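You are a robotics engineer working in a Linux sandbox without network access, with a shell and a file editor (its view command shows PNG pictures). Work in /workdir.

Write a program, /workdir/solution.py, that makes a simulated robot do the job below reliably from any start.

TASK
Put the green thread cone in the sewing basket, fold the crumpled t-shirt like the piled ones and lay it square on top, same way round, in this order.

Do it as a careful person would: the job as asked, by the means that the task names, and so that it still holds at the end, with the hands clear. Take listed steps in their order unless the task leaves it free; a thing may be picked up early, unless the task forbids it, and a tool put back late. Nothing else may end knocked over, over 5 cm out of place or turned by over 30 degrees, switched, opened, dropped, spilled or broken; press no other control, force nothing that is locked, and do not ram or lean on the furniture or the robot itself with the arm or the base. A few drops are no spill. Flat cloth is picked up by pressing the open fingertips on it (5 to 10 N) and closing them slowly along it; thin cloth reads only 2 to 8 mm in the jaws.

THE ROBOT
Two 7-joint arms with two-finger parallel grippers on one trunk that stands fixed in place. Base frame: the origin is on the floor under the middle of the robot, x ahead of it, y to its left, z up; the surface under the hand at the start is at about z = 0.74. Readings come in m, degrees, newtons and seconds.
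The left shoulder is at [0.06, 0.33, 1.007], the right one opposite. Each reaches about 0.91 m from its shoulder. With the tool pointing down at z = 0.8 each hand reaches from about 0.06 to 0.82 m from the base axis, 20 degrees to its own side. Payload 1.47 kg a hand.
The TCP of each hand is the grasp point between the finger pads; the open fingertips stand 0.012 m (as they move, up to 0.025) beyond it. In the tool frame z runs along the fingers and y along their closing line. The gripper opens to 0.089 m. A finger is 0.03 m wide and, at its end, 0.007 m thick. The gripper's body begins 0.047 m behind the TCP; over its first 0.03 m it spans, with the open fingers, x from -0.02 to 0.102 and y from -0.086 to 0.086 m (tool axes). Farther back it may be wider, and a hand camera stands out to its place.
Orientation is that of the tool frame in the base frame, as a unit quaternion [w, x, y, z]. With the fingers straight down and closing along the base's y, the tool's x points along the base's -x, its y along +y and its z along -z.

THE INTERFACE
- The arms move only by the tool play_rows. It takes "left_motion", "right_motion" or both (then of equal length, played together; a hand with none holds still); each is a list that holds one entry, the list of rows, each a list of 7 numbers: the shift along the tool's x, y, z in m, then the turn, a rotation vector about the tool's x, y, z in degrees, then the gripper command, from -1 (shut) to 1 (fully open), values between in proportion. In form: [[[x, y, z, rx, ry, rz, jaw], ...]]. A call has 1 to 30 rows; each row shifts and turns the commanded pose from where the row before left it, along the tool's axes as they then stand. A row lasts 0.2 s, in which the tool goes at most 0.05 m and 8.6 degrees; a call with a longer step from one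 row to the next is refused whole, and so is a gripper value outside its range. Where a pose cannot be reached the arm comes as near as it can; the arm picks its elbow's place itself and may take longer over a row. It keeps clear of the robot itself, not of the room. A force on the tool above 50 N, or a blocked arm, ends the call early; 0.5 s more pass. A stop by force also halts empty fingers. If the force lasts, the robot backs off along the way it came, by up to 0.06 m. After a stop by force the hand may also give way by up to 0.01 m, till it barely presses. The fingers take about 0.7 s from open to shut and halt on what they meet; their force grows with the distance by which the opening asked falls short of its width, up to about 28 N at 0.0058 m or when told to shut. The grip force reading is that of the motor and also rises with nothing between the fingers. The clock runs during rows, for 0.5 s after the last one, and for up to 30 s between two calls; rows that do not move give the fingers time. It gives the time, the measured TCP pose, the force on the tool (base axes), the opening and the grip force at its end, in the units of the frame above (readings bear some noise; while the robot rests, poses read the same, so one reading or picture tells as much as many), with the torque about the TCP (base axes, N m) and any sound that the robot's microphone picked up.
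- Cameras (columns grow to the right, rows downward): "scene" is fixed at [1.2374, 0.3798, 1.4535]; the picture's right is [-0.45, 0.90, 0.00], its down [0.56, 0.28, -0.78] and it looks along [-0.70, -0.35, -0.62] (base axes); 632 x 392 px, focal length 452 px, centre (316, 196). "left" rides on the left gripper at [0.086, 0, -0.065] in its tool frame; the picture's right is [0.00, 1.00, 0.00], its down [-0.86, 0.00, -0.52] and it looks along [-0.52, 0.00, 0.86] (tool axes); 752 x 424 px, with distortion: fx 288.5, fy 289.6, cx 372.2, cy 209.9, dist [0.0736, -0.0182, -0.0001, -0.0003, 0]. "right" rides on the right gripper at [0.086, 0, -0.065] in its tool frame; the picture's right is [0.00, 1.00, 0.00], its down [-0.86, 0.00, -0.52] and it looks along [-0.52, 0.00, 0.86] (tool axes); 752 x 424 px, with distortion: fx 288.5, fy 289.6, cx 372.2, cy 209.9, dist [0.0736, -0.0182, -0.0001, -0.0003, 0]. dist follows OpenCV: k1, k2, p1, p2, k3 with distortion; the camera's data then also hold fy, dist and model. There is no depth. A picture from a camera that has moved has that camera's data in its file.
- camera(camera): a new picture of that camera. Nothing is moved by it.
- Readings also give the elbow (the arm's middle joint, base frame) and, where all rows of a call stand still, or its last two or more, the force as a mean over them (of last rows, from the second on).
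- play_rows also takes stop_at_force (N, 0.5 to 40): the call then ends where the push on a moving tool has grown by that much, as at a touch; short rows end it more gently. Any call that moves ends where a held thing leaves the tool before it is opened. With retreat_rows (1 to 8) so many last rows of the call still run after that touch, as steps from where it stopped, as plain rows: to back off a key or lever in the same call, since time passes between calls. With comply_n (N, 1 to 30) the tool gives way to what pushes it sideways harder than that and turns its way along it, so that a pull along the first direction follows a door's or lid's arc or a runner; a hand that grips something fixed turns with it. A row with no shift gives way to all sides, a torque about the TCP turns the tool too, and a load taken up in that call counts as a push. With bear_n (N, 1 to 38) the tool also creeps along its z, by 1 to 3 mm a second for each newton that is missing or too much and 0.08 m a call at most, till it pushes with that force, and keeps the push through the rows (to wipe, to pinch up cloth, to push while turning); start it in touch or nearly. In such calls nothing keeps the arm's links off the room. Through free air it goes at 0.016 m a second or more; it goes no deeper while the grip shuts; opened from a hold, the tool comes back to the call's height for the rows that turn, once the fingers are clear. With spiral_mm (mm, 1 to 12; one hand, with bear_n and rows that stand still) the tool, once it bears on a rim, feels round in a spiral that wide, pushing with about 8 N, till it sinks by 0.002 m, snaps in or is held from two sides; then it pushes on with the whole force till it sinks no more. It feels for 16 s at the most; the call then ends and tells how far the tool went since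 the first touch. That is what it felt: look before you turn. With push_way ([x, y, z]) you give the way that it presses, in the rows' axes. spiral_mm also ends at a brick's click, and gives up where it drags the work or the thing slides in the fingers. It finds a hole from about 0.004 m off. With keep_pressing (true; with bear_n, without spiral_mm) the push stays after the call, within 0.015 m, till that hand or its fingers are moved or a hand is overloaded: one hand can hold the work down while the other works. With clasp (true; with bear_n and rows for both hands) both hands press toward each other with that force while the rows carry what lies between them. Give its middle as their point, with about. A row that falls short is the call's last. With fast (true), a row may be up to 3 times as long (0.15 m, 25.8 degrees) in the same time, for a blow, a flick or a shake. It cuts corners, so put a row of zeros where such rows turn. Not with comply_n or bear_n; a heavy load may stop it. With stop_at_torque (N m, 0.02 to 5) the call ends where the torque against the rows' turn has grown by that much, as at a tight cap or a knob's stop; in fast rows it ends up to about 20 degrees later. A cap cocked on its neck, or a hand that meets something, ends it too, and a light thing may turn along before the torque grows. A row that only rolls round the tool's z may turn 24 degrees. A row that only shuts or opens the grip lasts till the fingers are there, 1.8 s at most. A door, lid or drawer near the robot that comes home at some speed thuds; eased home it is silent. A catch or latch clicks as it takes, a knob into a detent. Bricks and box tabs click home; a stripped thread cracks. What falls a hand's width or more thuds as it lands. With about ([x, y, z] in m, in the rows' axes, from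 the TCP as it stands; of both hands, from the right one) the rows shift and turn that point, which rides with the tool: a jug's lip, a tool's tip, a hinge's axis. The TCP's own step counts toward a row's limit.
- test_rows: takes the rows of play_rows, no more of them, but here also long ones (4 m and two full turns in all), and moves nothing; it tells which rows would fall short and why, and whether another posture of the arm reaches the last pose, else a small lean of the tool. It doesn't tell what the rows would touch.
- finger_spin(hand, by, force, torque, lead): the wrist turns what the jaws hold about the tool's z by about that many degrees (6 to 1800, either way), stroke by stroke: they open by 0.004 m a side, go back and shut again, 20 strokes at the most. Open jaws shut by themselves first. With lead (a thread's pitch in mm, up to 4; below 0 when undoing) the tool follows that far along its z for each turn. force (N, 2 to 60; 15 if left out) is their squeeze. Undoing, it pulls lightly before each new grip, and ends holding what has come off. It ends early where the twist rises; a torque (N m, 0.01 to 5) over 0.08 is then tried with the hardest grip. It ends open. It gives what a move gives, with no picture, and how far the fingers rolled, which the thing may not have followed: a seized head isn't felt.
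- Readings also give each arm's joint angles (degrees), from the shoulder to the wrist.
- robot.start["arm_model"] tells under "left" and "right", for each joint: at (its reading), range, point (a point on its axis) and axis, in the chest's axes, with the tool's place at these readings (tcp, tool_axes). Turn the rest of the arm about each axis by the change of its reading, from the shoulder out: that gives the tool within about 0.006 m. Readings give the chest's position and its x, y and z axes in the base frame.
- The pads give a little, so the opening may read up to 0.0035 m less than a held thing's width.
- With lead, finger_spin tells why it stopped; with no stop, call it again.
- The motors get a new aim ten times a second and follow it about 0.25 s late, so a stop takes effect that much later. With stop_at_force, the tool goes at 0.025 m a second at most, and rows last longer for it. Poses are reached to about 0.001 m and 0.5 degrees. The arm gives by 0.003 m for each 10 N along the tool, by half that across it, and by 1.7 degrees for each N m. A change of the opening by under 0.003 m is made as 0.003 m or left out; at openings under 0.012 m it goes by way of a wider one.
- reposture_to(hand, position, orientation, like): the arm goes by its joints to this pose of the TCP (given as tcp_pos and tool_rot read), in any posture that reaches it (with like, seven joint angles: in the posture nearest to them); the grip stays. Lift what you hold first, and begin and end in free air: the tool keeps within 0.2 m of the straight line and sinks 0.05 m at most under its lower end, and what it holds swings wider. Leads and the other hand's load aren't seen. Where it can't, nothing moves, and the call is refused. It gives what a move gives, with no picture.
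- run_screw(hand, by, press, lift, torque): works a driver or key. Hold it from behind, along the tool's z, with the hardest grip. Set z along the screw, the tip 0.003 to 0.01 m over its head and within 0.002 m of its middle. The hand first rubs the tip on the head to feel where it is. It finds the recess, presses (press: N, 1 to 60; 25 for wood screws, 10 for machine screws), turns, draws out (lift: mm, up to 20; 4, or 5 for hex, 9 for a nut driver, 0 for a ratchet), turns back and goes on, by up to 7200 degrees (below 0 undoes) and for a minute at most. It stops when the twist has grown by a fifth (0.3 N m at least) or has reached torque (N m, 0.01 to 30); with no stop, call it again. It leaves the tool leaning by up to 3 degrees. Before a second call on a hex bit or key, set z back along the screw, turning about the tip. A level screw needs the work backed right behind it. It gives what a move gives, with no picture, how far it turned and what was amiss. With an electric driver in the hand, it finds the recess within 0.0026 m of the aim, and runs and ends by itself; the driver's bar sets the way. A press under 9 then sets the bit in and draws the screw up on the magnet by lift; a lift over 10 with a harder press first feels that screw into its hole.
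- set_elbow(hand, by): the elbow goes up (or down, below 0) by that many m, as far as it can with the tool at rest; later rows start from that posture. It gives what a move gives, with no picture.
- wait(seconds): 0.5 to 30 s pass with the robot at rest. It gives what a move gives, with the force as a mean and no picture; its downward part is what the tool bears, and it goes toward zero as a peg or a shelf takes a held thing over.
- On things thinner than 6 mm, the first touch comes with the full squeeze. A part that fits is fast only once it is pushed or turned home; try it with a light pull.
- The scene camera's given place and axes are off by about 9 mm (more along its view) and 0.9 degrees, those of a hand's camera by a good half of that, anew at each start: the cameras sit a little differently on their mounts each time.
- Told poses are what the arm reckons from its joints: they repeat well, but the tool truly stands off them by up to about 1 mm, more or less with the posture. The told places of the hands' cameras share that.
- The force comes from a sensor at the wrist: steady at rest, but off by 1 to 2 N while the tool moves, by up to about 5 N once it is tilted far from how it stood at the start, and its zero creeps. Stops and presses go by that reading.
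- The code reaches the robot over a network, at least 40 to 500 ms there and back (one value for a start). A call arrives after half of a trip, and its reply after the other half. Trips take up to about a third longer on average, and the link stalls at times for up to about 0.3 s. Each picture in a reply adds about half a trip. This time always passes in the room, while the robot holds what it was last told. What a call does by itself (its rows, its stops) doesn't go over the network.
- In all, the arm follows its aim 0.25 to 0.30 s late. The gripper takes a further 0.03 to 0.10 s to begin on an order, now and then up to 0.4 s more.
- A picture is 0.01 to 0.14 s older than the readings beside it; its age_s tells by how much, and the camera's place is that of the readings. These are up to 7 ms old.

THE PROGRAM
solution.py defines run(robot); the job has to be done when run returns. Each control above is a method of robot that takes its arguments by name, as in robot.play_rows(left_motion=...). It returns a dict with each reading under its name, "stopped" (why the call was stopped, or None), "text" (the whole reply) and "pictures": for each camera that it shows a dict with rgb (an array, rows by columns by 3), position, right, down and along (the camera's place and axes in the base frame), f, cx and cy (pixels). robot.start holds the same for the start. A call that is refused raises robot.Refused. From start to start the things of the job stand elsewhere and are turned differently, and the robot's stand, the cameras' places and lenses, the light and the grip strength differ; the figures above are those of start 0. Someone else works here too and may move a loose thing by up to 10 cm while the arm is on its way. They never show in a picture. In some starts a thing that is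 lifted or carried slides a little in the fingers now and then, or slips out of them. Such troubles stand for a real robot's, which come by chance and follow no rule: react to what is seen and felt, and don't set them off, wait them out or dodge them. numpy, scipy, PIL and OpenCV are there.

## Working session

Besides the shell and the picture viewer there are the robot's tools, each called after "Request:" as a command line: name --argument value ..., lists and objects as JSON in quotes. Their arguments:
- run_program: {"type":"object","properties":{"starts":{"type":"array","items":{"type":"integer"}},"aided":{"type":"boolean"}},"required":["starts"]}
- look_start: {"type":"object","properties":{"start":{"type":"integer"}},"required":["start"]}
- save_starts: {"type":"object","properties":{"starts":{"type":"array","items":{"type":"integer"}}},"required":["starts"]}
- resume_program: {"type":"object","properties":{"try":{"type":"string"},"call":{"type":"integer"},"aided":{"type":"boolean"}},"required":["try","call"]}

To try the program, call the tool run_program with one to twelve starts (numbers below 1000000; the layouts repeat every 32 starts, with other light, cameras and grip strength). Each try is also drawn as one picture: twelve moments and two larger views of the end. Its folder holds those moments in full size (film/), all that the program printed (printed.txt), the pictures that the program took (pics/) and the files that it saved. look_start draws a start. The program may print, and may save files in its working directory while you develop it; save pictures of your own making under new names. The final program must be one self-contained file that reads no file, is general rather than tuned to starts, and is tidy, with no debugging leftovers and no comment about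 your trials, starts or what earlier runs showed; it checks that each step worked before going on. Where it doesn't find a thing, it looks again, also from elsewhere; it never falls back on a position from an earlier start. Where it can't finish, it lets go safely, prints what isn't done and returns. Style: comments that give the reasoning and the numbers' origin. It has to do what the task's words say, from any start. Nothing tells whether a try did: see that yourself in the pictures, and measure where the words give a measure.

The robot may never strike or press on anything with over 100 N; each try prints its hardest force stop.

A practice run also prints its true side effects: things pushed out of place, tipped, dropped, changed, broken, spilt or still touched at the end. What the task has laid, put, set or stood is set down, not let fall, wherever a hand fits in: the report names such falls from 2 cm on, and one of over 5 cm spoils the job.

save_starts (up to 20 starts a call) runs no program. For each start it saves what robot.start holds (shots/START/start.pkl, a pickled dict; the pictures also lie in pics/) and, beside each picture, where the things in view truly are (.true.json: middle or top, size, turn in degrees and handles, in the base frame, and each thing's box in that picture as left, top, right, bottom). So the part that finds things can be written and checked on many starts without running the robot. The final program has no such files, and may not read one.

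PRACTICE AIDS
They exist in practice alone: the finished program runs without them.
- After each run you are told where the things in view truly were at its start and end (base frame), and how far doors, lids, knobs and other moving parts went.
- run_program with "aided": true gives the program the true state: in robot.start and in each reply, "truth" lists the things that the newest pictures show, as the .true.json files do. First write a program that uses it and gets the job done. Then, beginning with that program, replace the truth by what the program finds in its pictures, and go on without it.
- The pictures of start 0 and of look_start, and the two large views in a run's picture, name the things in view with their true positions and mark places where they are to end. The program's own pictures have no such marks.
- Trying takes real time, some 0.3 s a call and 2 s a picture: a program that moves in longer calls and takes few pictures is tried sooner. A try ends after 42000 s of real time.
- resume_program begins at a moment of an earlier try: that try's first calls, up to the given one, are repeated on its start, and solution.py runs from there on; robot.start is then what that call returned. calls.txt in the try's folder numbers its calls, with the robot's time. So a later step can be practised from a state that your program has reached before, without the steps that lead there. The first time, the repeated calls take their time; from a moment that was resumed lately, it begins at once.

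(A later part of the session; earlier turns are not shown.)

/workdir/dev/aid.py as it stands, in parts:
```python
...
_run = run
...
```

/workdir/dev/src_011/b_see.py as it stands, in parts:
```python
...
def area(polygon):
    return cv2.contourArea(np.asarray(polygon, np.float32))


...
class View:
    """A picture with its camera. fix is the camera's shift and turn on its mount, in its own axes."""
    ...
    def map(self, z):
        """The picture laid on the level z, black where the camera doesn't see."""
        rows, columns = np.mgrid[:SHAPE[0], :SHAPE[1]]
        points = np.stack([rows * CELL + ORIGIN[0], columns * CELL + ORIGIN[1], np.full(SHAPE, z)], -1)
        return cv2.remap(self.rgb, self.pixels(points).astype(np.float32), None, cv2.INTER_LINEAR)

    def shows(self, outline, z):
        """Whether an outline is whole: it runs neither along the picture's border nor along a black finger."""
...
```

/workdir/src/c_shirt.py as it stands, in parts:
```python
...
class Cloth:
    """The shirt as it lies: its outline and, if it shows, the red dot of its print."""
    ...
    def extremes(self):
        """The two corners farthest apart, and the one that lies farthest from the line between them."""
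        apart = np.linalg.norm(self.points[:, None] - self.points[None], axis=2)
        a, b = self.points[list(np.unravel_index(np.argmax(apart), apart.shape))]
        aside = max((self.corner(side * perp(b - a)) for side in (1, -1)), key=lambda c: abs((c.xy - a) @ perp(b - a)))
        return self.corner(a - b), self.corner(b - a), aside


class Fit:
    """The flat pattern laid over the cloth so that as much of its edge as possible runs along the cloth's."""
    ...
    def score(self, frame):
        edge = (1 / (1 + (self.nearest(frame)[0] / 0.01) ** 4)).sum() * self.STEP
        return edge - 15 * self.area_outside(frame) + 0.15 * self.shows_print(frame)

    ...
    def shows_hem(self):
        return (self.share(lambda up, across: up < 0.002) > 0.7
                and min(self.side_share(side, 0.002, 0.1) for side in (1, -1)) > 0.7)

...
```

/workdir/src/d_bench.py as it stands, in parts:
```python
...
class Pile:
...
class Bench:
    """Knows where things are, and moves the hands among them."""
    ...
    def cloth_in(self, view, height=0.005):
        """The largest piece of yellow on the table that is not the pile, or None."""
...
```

```bash
cd /workdir && cat dev/seq.py dev/aid.py dev/variants.py && cat dev/mp.py | head -50; ls runs | tr '\n' ' '
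```

```text
# usage: seq.py run starts... [-s scale] [-f first_call] [-m maxcols]: one row per start of the cloth pictures as maps, with the grips that followed
import sys,pickle,glob,re,os
exec(''.join(open(f).read() for f in sorted(glob.glob('src/[a-d]_*.py'))))
a=sys.argv[1:]; opt=dict(s=0.62,f=0,m=9,n='run|shake|change|fold|pile|sprea|tidy|neat|check',w=0)
for k in list(opt):
    if '-'+k in a: i=a.index('-'+k); opt[k]=type(opt[k])(a[i+1]); del a[i:i+2]
rows=[]
for n in a[1:]:
    d=f'runs/{a[0]}_start{n}'; L=open(d+'/log.txt').read().splitlines(); ims=[]
    first=next((i for i,l in enumerate(L) if re.match(r'\s+FIT',l)),0)
    cams=[(i,l) for i,l in enumerate(L) if ' came ' in l and i>=first-1 and 'scene' not in l]
    for k,(i,l) in enumerate(cams):
        c=int(l.split()[0]); f=glob.glob(d+'/%03d_*.pkl'%c)[0]
        if c<opt['f'] or not re.search(opt['n'],f.split('/')[-1]): continue
        nxt=L[i+1:cams[k+1][0]] if k+1<len(cams) else L[i+1:]
        if len(nxt)==1 and k+1<len(cams) and nxt[0].split()[2].split(':')[0]==l.split()[2].split(':')[0] and 'run' in f: continue
        p=pickle.load(open(f,'rb')); st=p[3]; hand=l.split()[3]; m=View(p[0],st['fix'][hand]).map(0.746).copy()
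        t=[t for t in p[1] or [] if t['name']=='yellow t-shirt']
        if t:
            for j,q in enumerate(t[0]['own_corners']): cv2.circle(m,tuple(to_cell(q[:2]).astype(int)),4,(255,0,0) if j<2 else (0,0,255),-1)
        for x in nxt:
            if re.match(r'\d+ play pinch',x):
                for h,v in re.findall(r' ([lr])\[([^\]]*)\]',x): cv2.circle(m,tuple(to_cell(np.array(v.split(),float)[:2]).astype(int)),8,(0,0,0),2)
        cen=st['centre'] if 'pile' not in f else (st['centre']+st['pile']['centre'])/2
        cc=to_cell(cen).astype(int); m=np.pad(m,((200,200),(200,200),(0,0)))[cc[1]+65:cc[1]+325,cc[0]+50:cc[0]+350][::-1,::-1,::-1].copy()
        m=cv2.resize(m,None,fx=opt['s'],fy=opt['s'],interpolation=cv2.INTER_AREA)
        txt=['%s:%d '%(n,c)+' '.join(x.split()[2] for x in nxt if 'FIT' in x)+' '+' '.join(x.split()[1][:4]+x.split()[2][0] for x in nxt if 'TAKE' in x and 'None' not in x)]+[x.strip()[8:36] for x in nxt if 'TROUBLE' in x][:2]
        for j,x in enumerate(txt): cv2.putText(m,x,(2,11+12*j),0,0.38,(0,0,0) if j==0 else (0,0,200),1,cv2.LINE_AA)
        ims.append(m)
    ims=ims if opt['w'] else ims[:opt['m']]
    for i in range(0,len(ims),opt['m']): rows.append(np.hstack((ims[i:i+opt['m']]+[ims[0]*0]*opt['m'])[:opt['m']]))
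cv2.imwrite('dev/v.png',np.vstack(rows))


# ---- development only
import pickle, time, sys
STARTS = {0: [0.4229, 0.1881, 1.0064], 1: [0.4008, 0.2316, 1.0875], 2: [0.4634, 0.3403, 1.0649], 3: [0.429, 0.1727, 1.0275], 4: [0.4471, 0.1191, 1.02], 5: [0.4415, 0.1383, 1.0484], 6: [0.3639, 0.1447, 1.1001], 7: [0.4097, 0.2157, 1.0776], 8: [0.3759, 0.2706, 1.0668], 9: [0.4031, 0.2278, 1.0805], 10: [0.4786, 0.3463, 1.0396], 11: [0.4926, 0.4005, 1.0634], 12: [0.4458, 0.1242, 1.0285], 13: [0.395, 0.2418, 1.1045], 14: [0.4441, 0.1297, 0.9952], 15: [0.4159, 0.2031, 1.0649], 16: [0.4027, 0.2282, 1.038], 17: [0.4164, 0.2017, 1.0438], 18: [0.446, 0.1243, 0.9993], 19: [0.5328, 0.0913, 1.0197], 20: [0.4339, 0.1612, 1.0258], 21: [0.4484, 0.1149, 1.0575], 22: [0.4597, 0.053, 1.0097], 23: [0.4797, 0.3523, 1.0806], 24: [0.3678, 0.1334, 1.0809], 25: [0.4547, 0.0861, 1.0265], 26: [0.5057, 0.4333, 1.0519], 27: [0.4327, 0.3914, 1.0019], 28: [0.4342, 0.1582, 1.0634], 29: [0.3712, 0.2766, 1.0846], 30: [0.3953, 0.3588, 1.061], 31: [0.458, 0.4666, 1.1038]}
def which(robot):
    return min(STARTS, key=lambda s: np.linalg.norm(np.array(STARTS[s]) - robot.start['left_tcp_pos']))
_log = open('log.txt', 'a')
def log(*a):
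    print(*a, file=_log, flush=True)
class Spy:
    def __init__(self, robot):
        self.r = robot; self.start = robot.start; self.Refused = robot.Refused; self.truth = robot.start.get('truth'); self.n = 0; self.k = 0
    def __getattr__(self, name):
        f = getattr(self.r, name)
        def call(**k):
            t0 = time.time(); self.n += 1
            try:
                r = f(**k)
            except self.r.Refused as e:
                log(self.n, name, 'REFUSED', e); raise
            if r.get('truth'): self.truth = r['truth']
            fr = sys._getframe(1)
            while fr.f_code.co_name in ('move', 'picture', 'feasible', 'reset', 'view', 'go', 'look', 'through', 'look_at_cloth', '<dictcomp>', '<listcomp>', '<genexpr>'): fr = fr.f_back
            tag = '%d %s %s:%d' % (self.n, name[:4], fr.f_code.co_name, fr.f_lineno)
            if name == 'test_rows':
                'short' in r['text'] and log(tag, r['text'][:300].replace('\n', ' | '))
            elif name == 'camera':
                self.k += 1
                fn = '%03d_%s' % (self.n, fr.f_code.co_name)
                pickle.dump((r['pictures'][k['camera']], self.truth, {a: b for a, b in r.items() if a != 'pictures'}, state()), open(fn + '.pkl', 'wb'))
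                log(tag, k['camera'], [(t['own_corners'], t['neck'], t['lies_open']) for t in self.truth or [] if t['name'] == 'yellow t-shirt'])
            else:
                hs = [h for h in HANDS if h + '_motion' in k or k.get('hand') == h]
                log(tag, 't=%.1f r=%.0f' % (r['time'], time.time() - t0), *['%s%s F%s w%.4f j%s' % (h[0], np.round(r[h + '_tcp_pos'], 3), np.round(r[h + '_force'], 1), r[h + '_gripper_width'], np.round(r[h + '_joint angles']).astype(int)) for h in hs],
                    *['\n   !! ' + l[:200] for l in r['text'].splitlines() if 'out of reach' in l or 'stopped' in l or 'sound' in l or 'heard' in l])
            return r
        return call
    def thing(self, name):
        return [t for t in self.truth if t['name'] == name]
    def corners(self):
        return np.array(self.thing('yellow t-shirt')[0]['own_corners'])

BENCH = []
def state():
    if not BENCH: return None
    d = {k: v for k, v in BENCH[0].__dict__.items() if k != 'arms'}
    if d['pile']: d['pile'] = dict(d['pile'].__dict__)
    d['at'] = dict(BENCH[0].arms.at)
    return d
def _trouble(self, *a):
    Exception.__init__(self, *a); f = sys._getframe(1)
    f.f_back.f_code.co_name in ('arcs', '<listcomp>') and 'arcs' in (f.f_back.f_code.co_name, f.f_back.f_back.f_code.co_name) or log('   TROUBLE', *a, f.f_code.co_name, f.f_back.f_code.co_name, f.f_back.f_back.f_code.co_name)
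Trouble.__init__ = _trouble
def _wrap(cls, name, after):
    f = getattr(cls, name)
    def g(self, *a, **k):
        r = f(self, *a, **k); after(self, r, *a, **k); return r
    setattr(cls, name, g)
_wrap(Bench, '__init__', lambda s, r, *a: BENCH.append(s))
_wrap(Bench, 'survey', lambda s, r: log('   SURVEY', {k: (np.round(v, 4).tolist() if not isinstance(v, dict) else {a: np.round(b, 4).tolist() for a, b in v.items()}) for k, v in state().items() if k != 'at'}))
_wrap(Fit, '__init__', lambda s, r, c, *a: log('   FIT score %.2f hem %d sleeves %d area %.3f angle %.0f face_up %s' % (s.score(s.frame), s.shows_hem(), s.shows_sleeves(), area(c.outline), wrap(s.frame.angle), s.face_up()), s.frame.origin.round(3)))
_wrap(Folder, 'strip', lambda s, r, *a: log('   STRIP', r[0].origin.round(3), '%.1f length %.3f width %.3f' % (r[0].angle, r[1], r[2])))
_wrap(Bench, 'best_pair', lambda s, r, o: log('   PAIR', [len(v) for v in o.values()], r and (round(r[0]), [(p[0][3:6].round().tolist(), p[-1][3:6].round().tolist()) for p in r[1].values()])))
_wrap(Spreader, 'take', lambda s, r, h: log('   TAKE', h.kind, r, [c.xy.round(3) for c in h.corners]))
_run = run
def run(robot):
    n = which(robot); globals().update(VARIANTS.get(n, {})); log('start', n, VARIANTS.get(n))
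    _run(Spy(robot))

def _v(hem, inset, side, sbite, lean, sweep, scoop, bite, put):
    return dict(HEM_GRIP=hem, INSET=inset, SIDE_GRIP=side, SIDE_BITE=sbite, END_LEAN=lean, SWEEP=sweep, SCOOP=scoop, BITE=bite, PUT_LEAN=put)
VARIANTS = {
 1: _v('diagonal', 0.014, 'across', 0.022, 25, 0.02, 45, 0.03, 60),
 7: _v('along', 0.014, 'across', 0.022, 25, 0.0, 0, 0.03, 60),
 10: _v('diagonal', 0.010, 'along', 0.022, 25, 0.0, 55, 0.04, 60),
 13: _v('along', 0.014, 'across', 0.016, 0, 0.02, 30, 0.03, 45),
 4: _v('along', 0.018, 'along', 0.022, 25, 0.02, 45, 0.04, 60),
 27: _v('diagonal', 0.014, 'across', 0.022, 0, 0.0, 55, 0.03, 30),
 16: _v('along', 0.014, 'across', 0.016, 25, 0.0, 0, 0.04, 45),
 3: _v('diagonal', 0.010, 'across', 0.016, 25, 0.02, 45, 0.035, 60),
 22: _v('along', 0.010, 'along', 0.022, 0, 0.0, 45, 0.03, 45),
 26: _v('diagonal', 0.018, 'across', 0.022, 25, 0.02, 45, 0.04, 60),
 0: _v('along', 0.014, 'across', 0.028, 25, 0.02, 30, 0.04, 0),
 21: _v('diagonal', 0.014, 'across', 0.022, 25, 0.0, 0, 0.025, 60)}
# usage: mp.py cols scale pkls... : maps (x up, y left) around the work centre, with true corners
import sys,pickle,glob,re,os
exec(''.join(open(f).read() for f in sorted(glob.glob('src/[a-d]_*.py'))))
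cols=int(sys.argv[1]); sc=float(sys.argv[2]); ims=[]
z=float(os.environ.get('Z',0.746)); H=int(os.environ.get('H',130)); W=int(os.environ.get('W',140))
for f in sys.argv[3:]:
    p=pickle.load(open(f,'rb')); st=p[3]
    hand='right' if dist(p[0]['position'],st['at']['right'][:3])<dist(p[0]['position'],st['at']['left'][:3]) else 'left'
    v=View(p[0],st['fix'][hand]); t=[t for t in p[1] or [] if t['name']=='yellow t-shirt']
    cen=np.array(st['centre'])
    if os.environ.get('C')=='shirt' and t: cen=np.array(t[0]['centre'][:2])
    if os.environ.get('C')=='pile': cen=st['pile']['centre']
    cell=CELL/sc
    r,c=np.mgrid[:int(2*H*sc),:int(2*W*sc)]
    pts=np.stack([cen[0]+H*CELL-r*cell,cen[1]+W*CELL-c*cell,np.full(r.shape,z)],-1)
    m=cv2.remap(np.ascontiguousarray(p[0]['rgb']),v.pixels(pts).astype(np.float32),None,cv2.INTER_CUBIC)[:,:,::-1].copy()
    px=lambda q:(int((cen[1]+W*CELL-q[1])/cell),int((cen[0]+H*CELL-q[0])/cell))
    if t:
        for j,q in enumerate(t[0]['own_corners']): cv2.circle(m,px(q),3,(0,0,255) if j<2 else (255,0,0),-1)
    for k in range(-8,9):
        x=round(cen[0]*20+k)/20; y=round(cen[1]*20+k)/20
        cv2.putText(m,'-%.2f'%x,(0,px((x,0))[1]+3),0,0.3,(0,0,0),1); k%2 or cv2.putText(m,'|%.2f'%y,(px((0,y))[0]-1,m.shape[0]-3),0,0.3,(0,0,0),1)
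    cv2.putText(m,f.replace('runs/','')[:-4],(40,12),0,0.42,(0,0,0),1,cv2.LINE_AA); ims.append(m)
while len(ims)%cols: ims.append(ims[0]*0)
cv2.imwrite('dev/v.png',np.vstack([np.hstack(ims[i:i+cols]) for i in range(0,len(ims),cols)]))
002_start1 004_start1 005_start1 006_start1 006_start13 007_start1 007_start10 007_start13 007_start17 007_start23 007_start7 008_start1 008_start10 008_start11 008_start13 008_start17 008_start23 008_start7 008_start9 009_start0 009_start16 009_start22 009_start26 010_start0 010_start1 010_start10 010_start13 010_start16 010_start21 010_start22 010_start26 010_start27 010_start3 010_start4 010_start7 011_start0 011_start1 011_start10 011_start13 011_start16 011_start21 011_start22 011_start26 011_start27 011_start3 011_start4 011_start7 012_start0 012_start1 012_start10 012_start13 012_start16 012_start21 012_start22 012_start26 012_start27 012_start3 012_start4 012_start7 013_start3 014_start3 015_start3 
```

```bash
cd /workdir && python3 dev/seq.py 012 7 10 13 17 -m 8 -s 0.62 -w 1
```

```text
Traceback (most recent call last):
  File "/workdir/dev/seq.py", line 9, in <module>
    d=f'runs/{a[0]}_start{n}'; L=open(d+'/log.txt').read().splitlines(); ims=[]
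                                 ~~~~^^^^^^^^^^^^^^
FileNotFoundError: [Errno 2] No such file or directory: 'runs/012_start17/log.txt'
```

View /workdir/dev/v.png

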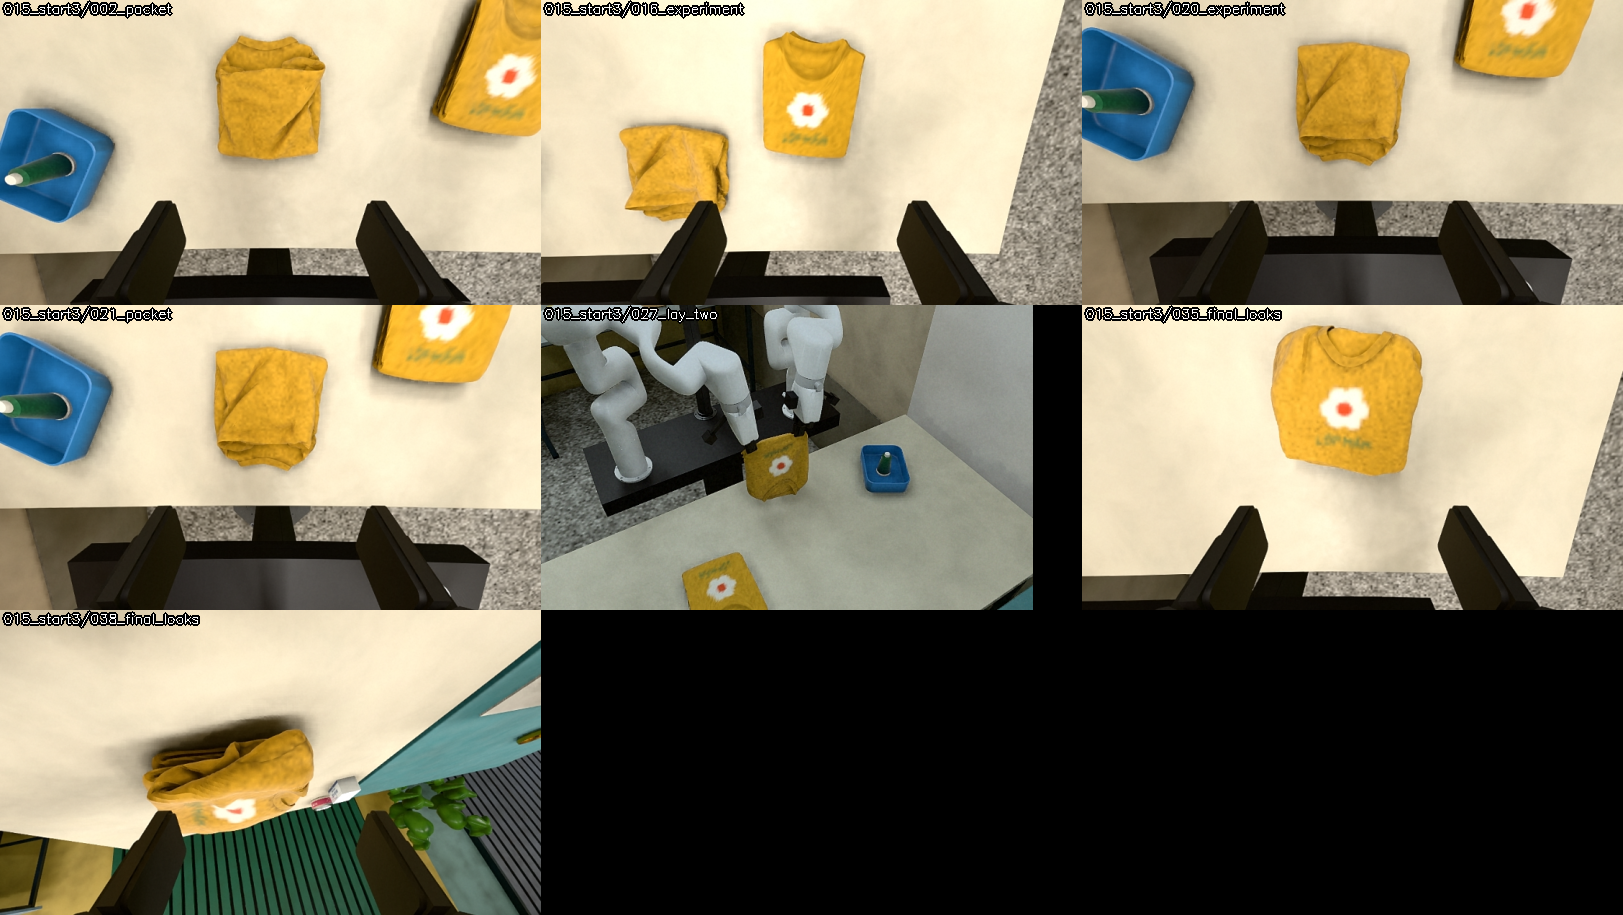

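```bash
cd /workdir && python3 dev/seq.py 012 7 10 13 4 27 3 21 -m 8 -s 0.66
```

```text
(no output)
```

View /workdir/dev/v.png

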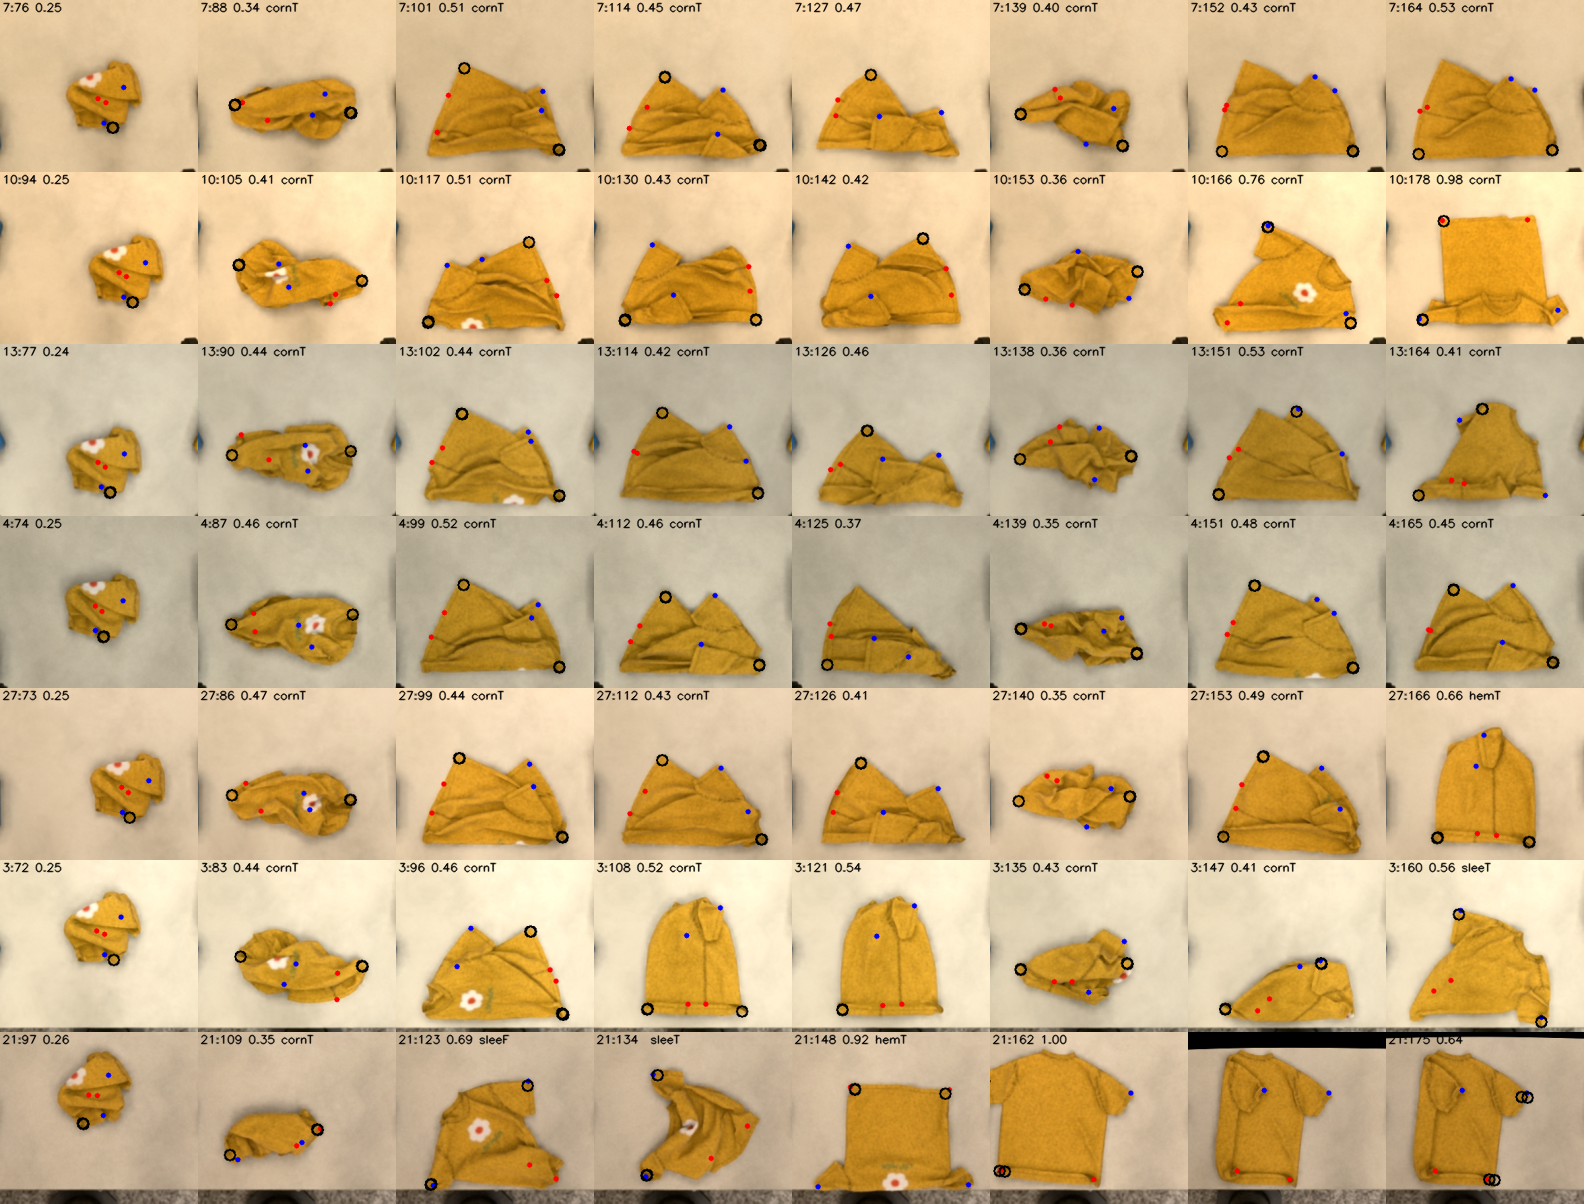

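```bash
cd /workdir && python3 dev/seq.py 011 0 1 10 13 16 21 22 26 27 3 4 7 -m 8 -s 0.5 && cp dev/v.png dev/v1.png && python3 dev/seq.py 010 0 1 10 13 16 21 22 26 27 3 4 7 -m 4 -s 0.5 && python3 -c "
import cv2,numpy as np
a=cv2.imread('dev/v1.png');b=cv2.imread('dev/v.png');print(a.shape,b.shape)
h=max(a.shape[0],b.shape[0]);p=lambda m:np.pad(m,((0,h-m.shape[0]),(0,0),(0,0)))
cv2.imwrite('dev/v.png',np.hstack([p(a),p(b)]))"
```

```text
(1560, 1200, 3) (1560, 600, 3)
```

View /workdir/dev/v.png

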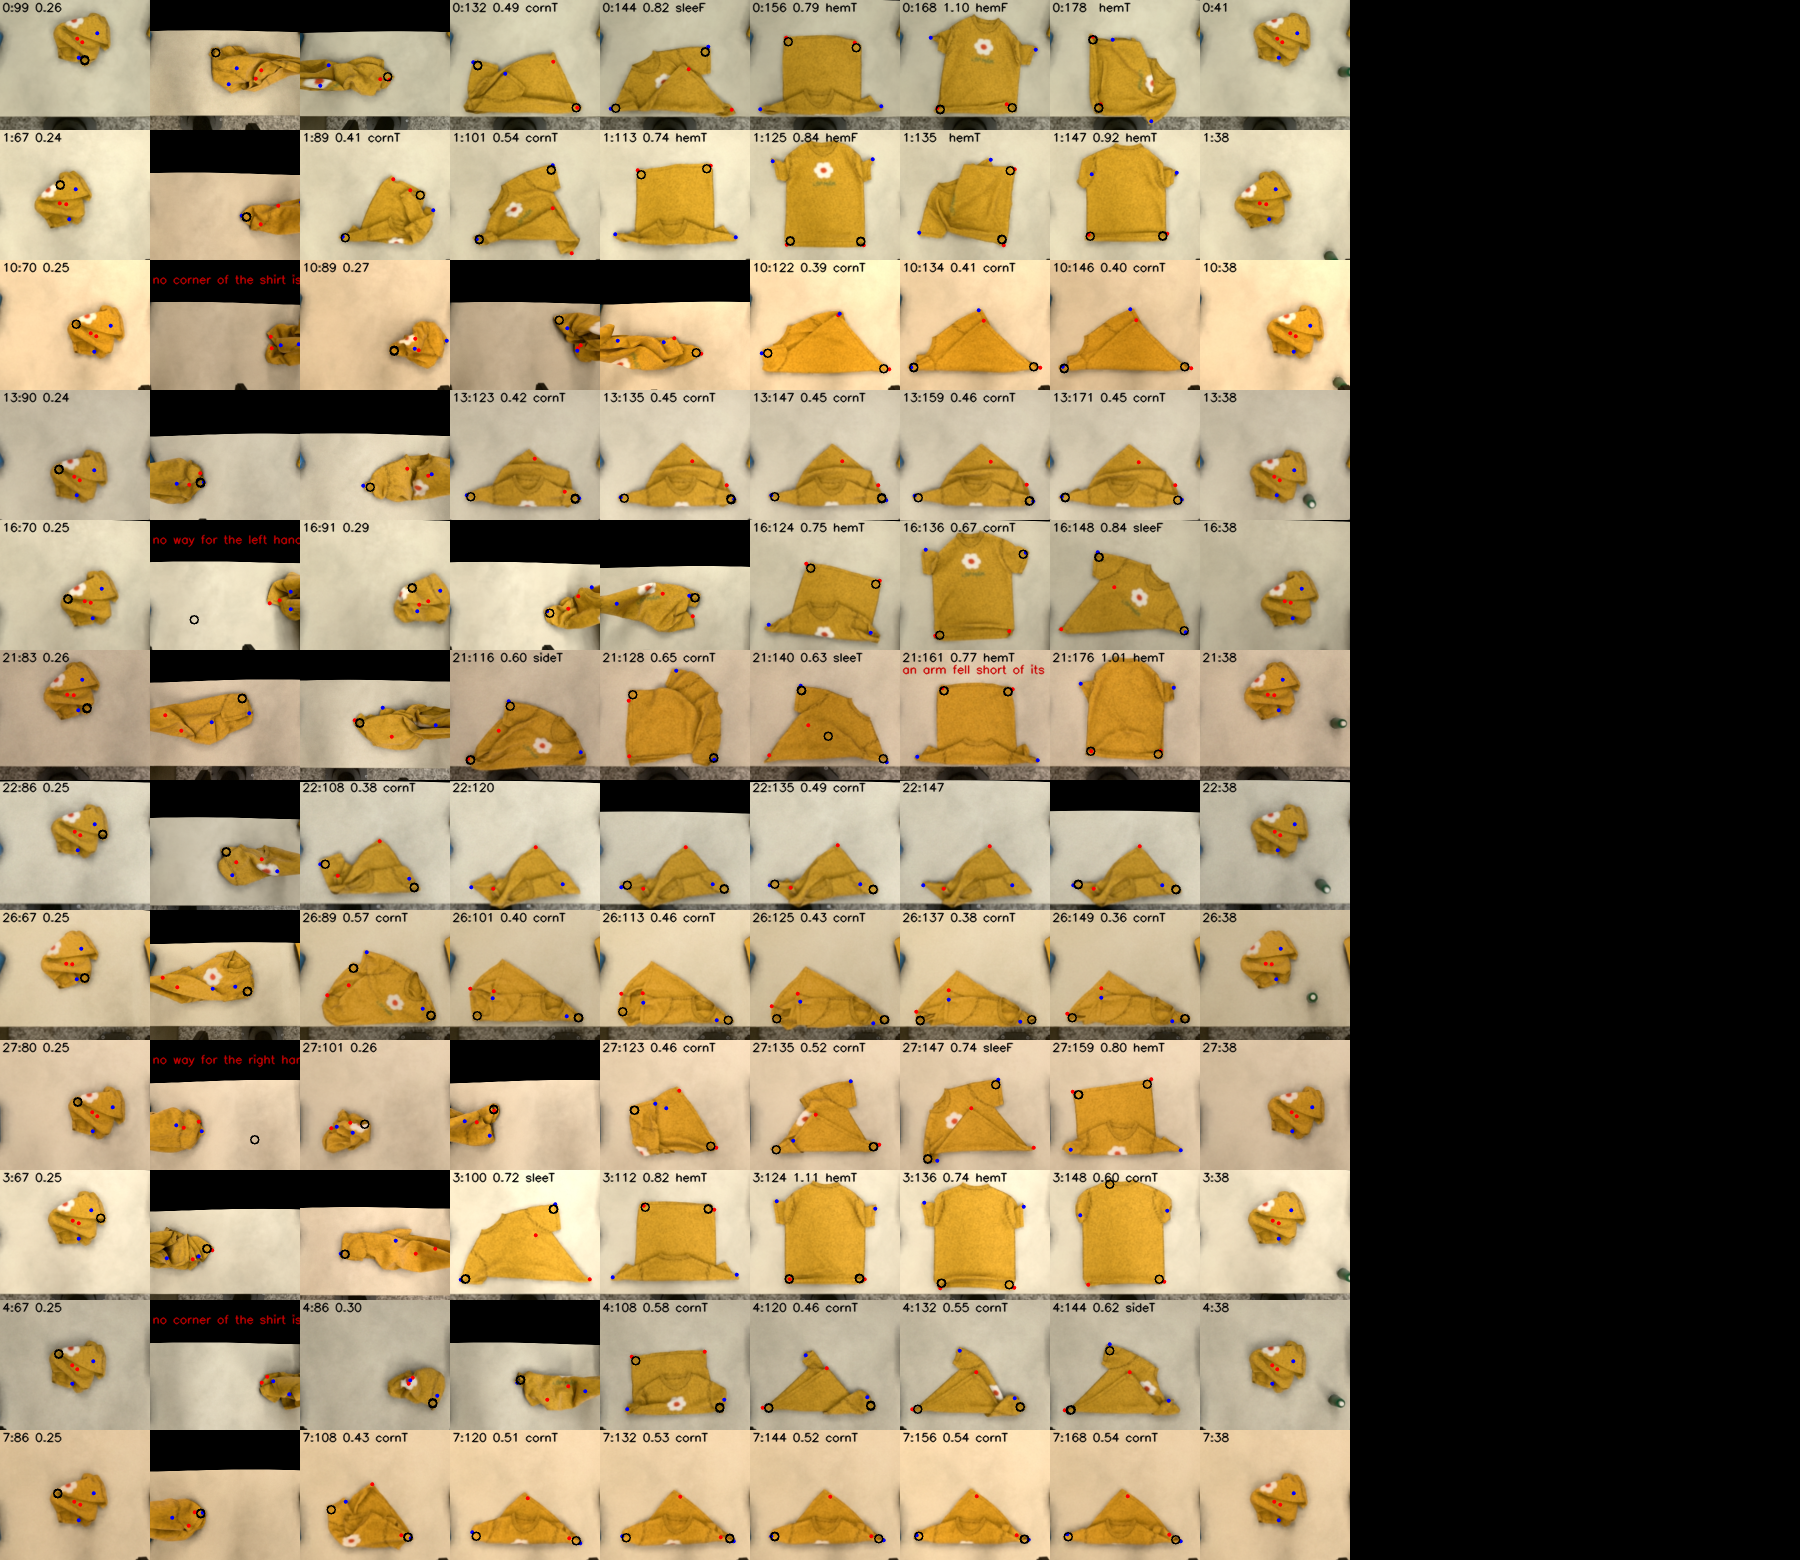

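```bash
cd /workdir && cat dev/ds.py; echo ------; cat dev/e2.py; ls -la dev/*.pkl
```

```text
# cache: cloth outlines + fits + truth for all spreading pictures of some runs
import sys; sys.path.insert(0,'dev')
exec(open('dev/h1.py').read().split("if __name__")[0])
out={}
for run in sys.argv[1:]:
  for f in sorted(glob.glob(f'runs/{run}_start*/*_run.pkl')+glob.glob(f'runs/{run}_start*/*_change*.pkl')):
    try: c,t,b=cloth_of(f)
    except Exception as e: continue
    if c is None or c.spread()<0.27: continue
    out[f]=(c.outline,c.dot,np.array(t['own_corners']+[t['neck']])[:,:2])
pickle.dump(out,open('dev/ds.pkl','wb')); print(len(out))
------
import sys,pickle,glob
exec(''.join(open(f).read() for f in sorted(glob.glob('src/[a-f]_*.py'))))
D=pickle.load(open('dev/ds.pkl','rb'))
for f,(o,dot,C) in D.items():
    if area(o)<0.115: continue
    c=Cloth(o,dot); ft=Fit(c); L=ft.frame.local(c.points); top=L[abs(L[:,1])<0.09,0].max(); s=''
    for side in (1,-1):
        t=ft.sleeve_tip(side)
        if t is None: s+=' none'.ljust(40); continue
        l=ft.frame.local(t.xy); s+=(' below %.3f v %.3f sh %.2f in %4.0f err %.3f'%(top-l[0],abs(l[1]),t.share,wrap(side*(heading(t.inward)-ft.frame.angle)+90),np.linalg.norm(C[2:4]-t.xy,axis=1).min()))+' |'
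    print(f[14:-8].ljust(7),s,'len %.3f'%np.ptp(L[:,0]),'%.1f %.1f'%tuple(ft.side_share(k,0.04,0.2) for k in (1,-1)))
-rw-r--r-- 1 agent agent 821603 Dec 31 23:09 dev/ds.pkl
-rw-r--r-- 1 agent agent   8195 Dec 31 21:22 dev/layouts.pkl
```

```bash
cd /workdir && cat > dev/ds.py <<'EOF'
# cache: cloth outlines + truth for all spreading pictures of some runs
import sys,pickle,glob
exec(''.join(open(f).read() for f in sorted(glob.glob('src/[a-d]_*.py'))))
def cloth_of(f, height=0.005):
    p=pickle.load(open(f,'rb')); st=p[3]; b=Bench.__new__(Bench); b.__dict__.update({k:v for k,v in st.items() if k not in('at','pile')})
    b.pile=Pile.__new__(Pile); b.pile.__dict__.update(st['pile'])
    v=View(p[0],st['fix']['right']); t=[t for t in p[1] or [] if t['name']=='yellow t-shirt'][0]
    return b.cloth_in(v,height),t,b,v
if __name__=='__main__':
  out={}
  for run in sys.argv[1:]:
    for f in sorted(glob.glob(f'runs/{run}_start*/*_run.pkl')):
      try: c,t,b,v=cloth_of(f)
      except Exception as e: continue
      if c is None or not v.shows(c.outline,0.745): continue
      out[f]=(c.outline,c.dot,np.array(t['own_corners']+[t['neck']])[:,:2])
  pickle.dump(out,open('dev/ds.pkl','wb')); print(len(out))
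EOF
python3 dev/ds.py 011 012
cat > dev/e3.py <<'EOF'
import sys,pickle,glob
exec(''.join(open(f).read() for f in sorted(glob.glob('src/[a-f]_*.py'))))
D=pickle.load(open('dev/ds.pkl','rb'))
from scipy.signal import find_peaks
def peaks(c):
    n=len(c.shares); s=np.tile(c.shares,3); 
    i=[k-n for k in find_peaks(-s,prominence=0.025)[0] if n<=k<2*n and s[k]<0.42]
    j=[k-n for k in find_peaks(s,prominence=0.03)[0] if n<=k<2*n and s[k]>0.57]
    return i,j
ims=[]
for f,(o,dot,C) in D.items():
    c=Cloth(o,dot); a,b,ap=c.extremes()
    if not 0.055<area(o)<0.115: continue
    ft=Fit(c)
    if ft.shows_hem() or ft.score(ft.frame)>0.62: continue
    m=np.full((130,180,3),255,np.uint8); cen=(o.min(0)+o.max(0))/2; px=lambda q:(int(90-(q[1]-cen[1])*300),int(68-(q[0]-cen[0])*300))
    cv2.fillPoly(m,[np.array([px(q) for q in o])],(120,210,240))
    for k,q in enumerate(C): cv2.circle(m,px(q),3,[(0,0,255),(0,0,255),(255,0,0),(255,0,0),(0,160,0)][k],-1)
    i,j=peaks(c)
    for k in i: cv2.circle(m,px(c.points[k]),6,(0,0,0),1); cv2.putText(m,'%d'%(100*c.shares[k]),tuple(np.add(px(c.points[k]-0.05*c.inwards[k]*0),(6,-3))),0,0.3,(0,0,0),1)
    for k in j: cv2.drawMarker(m,px(c.points[k]),(200,0,200),cv2.MARKER_TILTED_CROSS,7,1)
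    cv2.putText(m,f[6:8]+' '+f[14:-8]+' %.2f'%ft.score(ft.frame),(0,127),0,0.35,(0,0,0),1); ims.append(m)
cols=10
while len(ims)%cols: ims.append(ims[0]*0)
cv2.imwrite('dev/v.png',np.vstack([np.hstack(ims[i:i+cols]) for i in range(0,len(ims),cols)]))
EOF
python3 dev/e3.py
```

```text
238
```

View /workdir/dev/v.png

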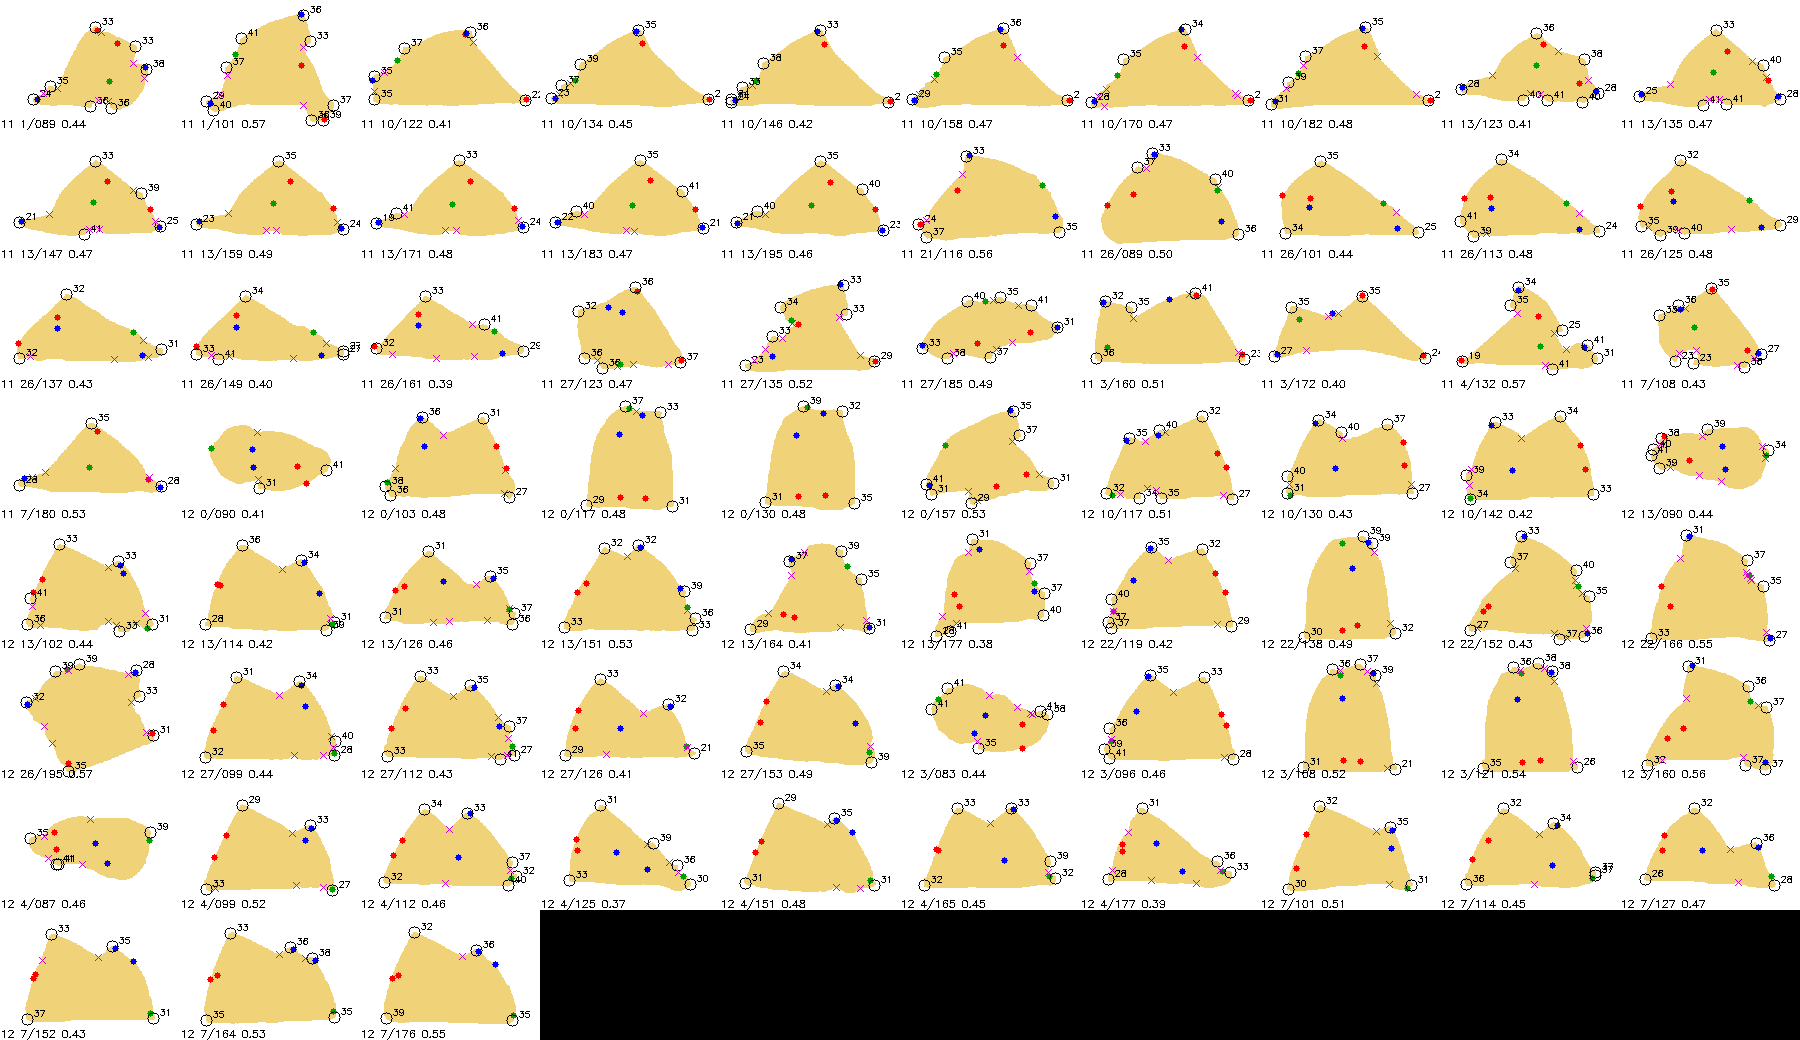

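```bash
cd /workdir && python3 - <<'EOF'
import pickle,glob
for f in ['runs/015_start3/002_packet.pkl','runs/015_start3/021_packet.pkl','runs/015_start3/035_final_looks.pkl','runs/015_start3/038_final_looks.pkl']:
    p=pickle.load(open(f,'rb')); print(f)
    for t in p[1]:
        if 'shirt' in t['name'] or 'pile' in t['name']: print('  ',t)
    print(p[3]['pile'])
EOF
cat > dev/crop.py <<'EOF'
# usage: crop.py cols scale x0 y0 x1 y1 files
import sys,pickle,cv2,numpy as np
cols=int(sys.argv[1]); sc=float(sys.argv[2]); x0,y0,x1,y1=map(int,sys.argv[3:7]); ims=[]
for f in sys.argv[7:]:
    m=cv2.resize(np.ascontiguousarray(pickle.load(open(f,'rb'))[0]['rgb'][y0:y1,x0:x1,::-1]),None,fx=sc,fy=sc,interpolation=cv2.INTER_CUBIC)
    cv2.putText(m,f.replace('runs/','')[:-4],(2,12),0,0.42,(0,0,0),1,cv2.LINE_AA); ims.append(m)
while len(ims)%cols: ims.append(ims[0]*0)
cv2.imwrite('dev/v.png',np.vstack([np.hstack(ims[i:i+cols]) for i in range(0,len(ims),cols)]))
EOF
python3 dev/crop.py 2 2.4 180 10 540 300 runs/015_start3/0{02,16,35,38}*.pkl
```

```text
runs/015_start3/002_packet.pkl
   {'name': 'yellow t-shirt', 'centre': [0.602, 0.005, 0.755], 'corners': [[0.725, 0.054, 0.742], [0.526, 0.102, 0.755], [0.523, -0.092, 0.756], [0.704, -0.076, 0.745]], 'top_z': 0.797, 'own_corners': [[0.669, -0.017, 0.761], [0.646, 0.031, 0.76], [0.621, -0.015, 0.75], [0.617, 0.039, 0.756]], 'lies_open': 0.27, 'neck': [0.72, 0.005, 0.743]}
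{'centre': array([ 0.67019, -0.39394]), 'up': array([ 0.98387, -0.17889]), 'length': 0.22074465942382812, 'width': 0.18335758972167968, 'dot': array([ 0.652, -0.39 ]), 'outline': array([[ 0.79518244, -0.32348449],
       [ 0.5779984 , -0.28399548],
       [ 0.54519756, -0.46439551],
       [ 0.7623816 , -0.50388452]])}
runs/015_start3/021_packet.pkl
   {'name': 'yellow t-shirt', 'centre': [0.503, 0.02, 0.753], 'corners': [[0.41, 0.11, 0.751], [0.399, -0.047, 0.759], [0.573, -0.082, 0.753], [0.59, 0.111, 0.756]], 'top_z': 0.793, 'own_corners': [[0.439, 0.048, 0.757], [0.456, -0.005, 0.75], [0.487, 0.041, 0.75], [0.487, -0.014, 0.754]], 'lies_open': 0.28, 'neck': [0.387, 0.027, 0.743]}
{'centre': array([ 0.65039221, -0.25400633]), 'up': array([ 0.99430916, -0.10653309]), 'length': 0.2199553985595703, 'width': 0.18089324951171876, 'dot': array([ 0.632, -0.252]), 'outline': array([[ 0.7693796 , -0.17579069],
       [ 0.55067594, -0.15235816],
       [ 0.53140482, -0.33222198],
       [ 0.75010849, -0.3556545 ]])}
runs/015_start3/035_final_looks.pkl
   {'name': 'yellow t-shirt', 'centre': [0.65, -0.246, 0.798], 'corners': [[0.569, -0.148, 0.803], [0.546, -0.339, 0.798], [0.723, -0.354, 0.793], [0.742, -0.141, 0.774]], 'top_z': 0.826, 'own_corners': [[0.734, -0.168, 0.762], [0.682, -0.314, 0.801], [0.69, -0.254, 0.795], [0.724, -0.207, 0.783]], 'lies_open': 0.3, 'neck': [0.747, -0.268, 0.786]}
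   {'name': 'folded yellow t-shirt', 'centre': [0.652, -0.256, 0.771], 'size': [0.189, 0.229, 0.021], 'yaw': -96.0, 'tilt': 0, 'foot_top_z': [0.761, 0.782]}
{'centre': array([ 0.65039221, -0.25400633]), 'up': array([ 0.99430916, -0.10653309]), 'length': 0.2199553985595703, 'width': 0.18089324951171876, 'dot': array([ 0.632, -0.252]), 'outline': array([[ 0.7693796 , -0.17579069],
       [ 0.55067594, -0.15235816],
       [ 0.53140482, -0.33222198],
       [ 0.75010849, -0.3556545 ]])}
runs/015_start3/038_final_looks.pkl
   {'name': 'yellow t-shirt', 'centre': [0.65, -0.246, 0.798], 'corners': [[0.569, -0.148, 0.803], [0.546, -0.339, 0.798], [0.723, -0.354, 0.793], [0.742, -0.141, 0.774]], 'top_z': 0.826, 'own_corners': [[0.734, -0.168, 0.762], [0.682, -0.314, 0.801], [0.69, -0.254, 0.795], [0.724, -0.207, 0.783]], 'lies_open': 0.3, 'neck': [0.747, -0.268, 0.786]}
   {'name': 'folded yellow t-shirt', 'centre': [0.652, -0.256, 0.771], 'size': [0.189, 0.229, 0.021], 'yaw': -96.0, 'tilt': 0, 'foot_top_z': [0.761, 0.782]}
   {'name': 'folded yellow t-shirt', 'centre': [0.661, -0.268, 0.75], 'size': [0.189, 0.229, 0.021], 'yaw': -99.0, 'tilt': 0, 'foot_top_z': [0.738, 0.762]}
{'centre': array([ 0.65039221, -0.25400633]), 'up': array([ 0.99430916, -0.10653309]), 'length': 0.2199553985595703, 'width': 0.18089324951171876, 'dot': array([ 0.632, -0.252]), 'outline': array([[ 0.7693796 , -0.17579069],
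       [ 0.55067594, -0.15235816],
       [ 0.53140482, -0.33222198],
       [ 0.75010849, -0.3556545 ]])}
```

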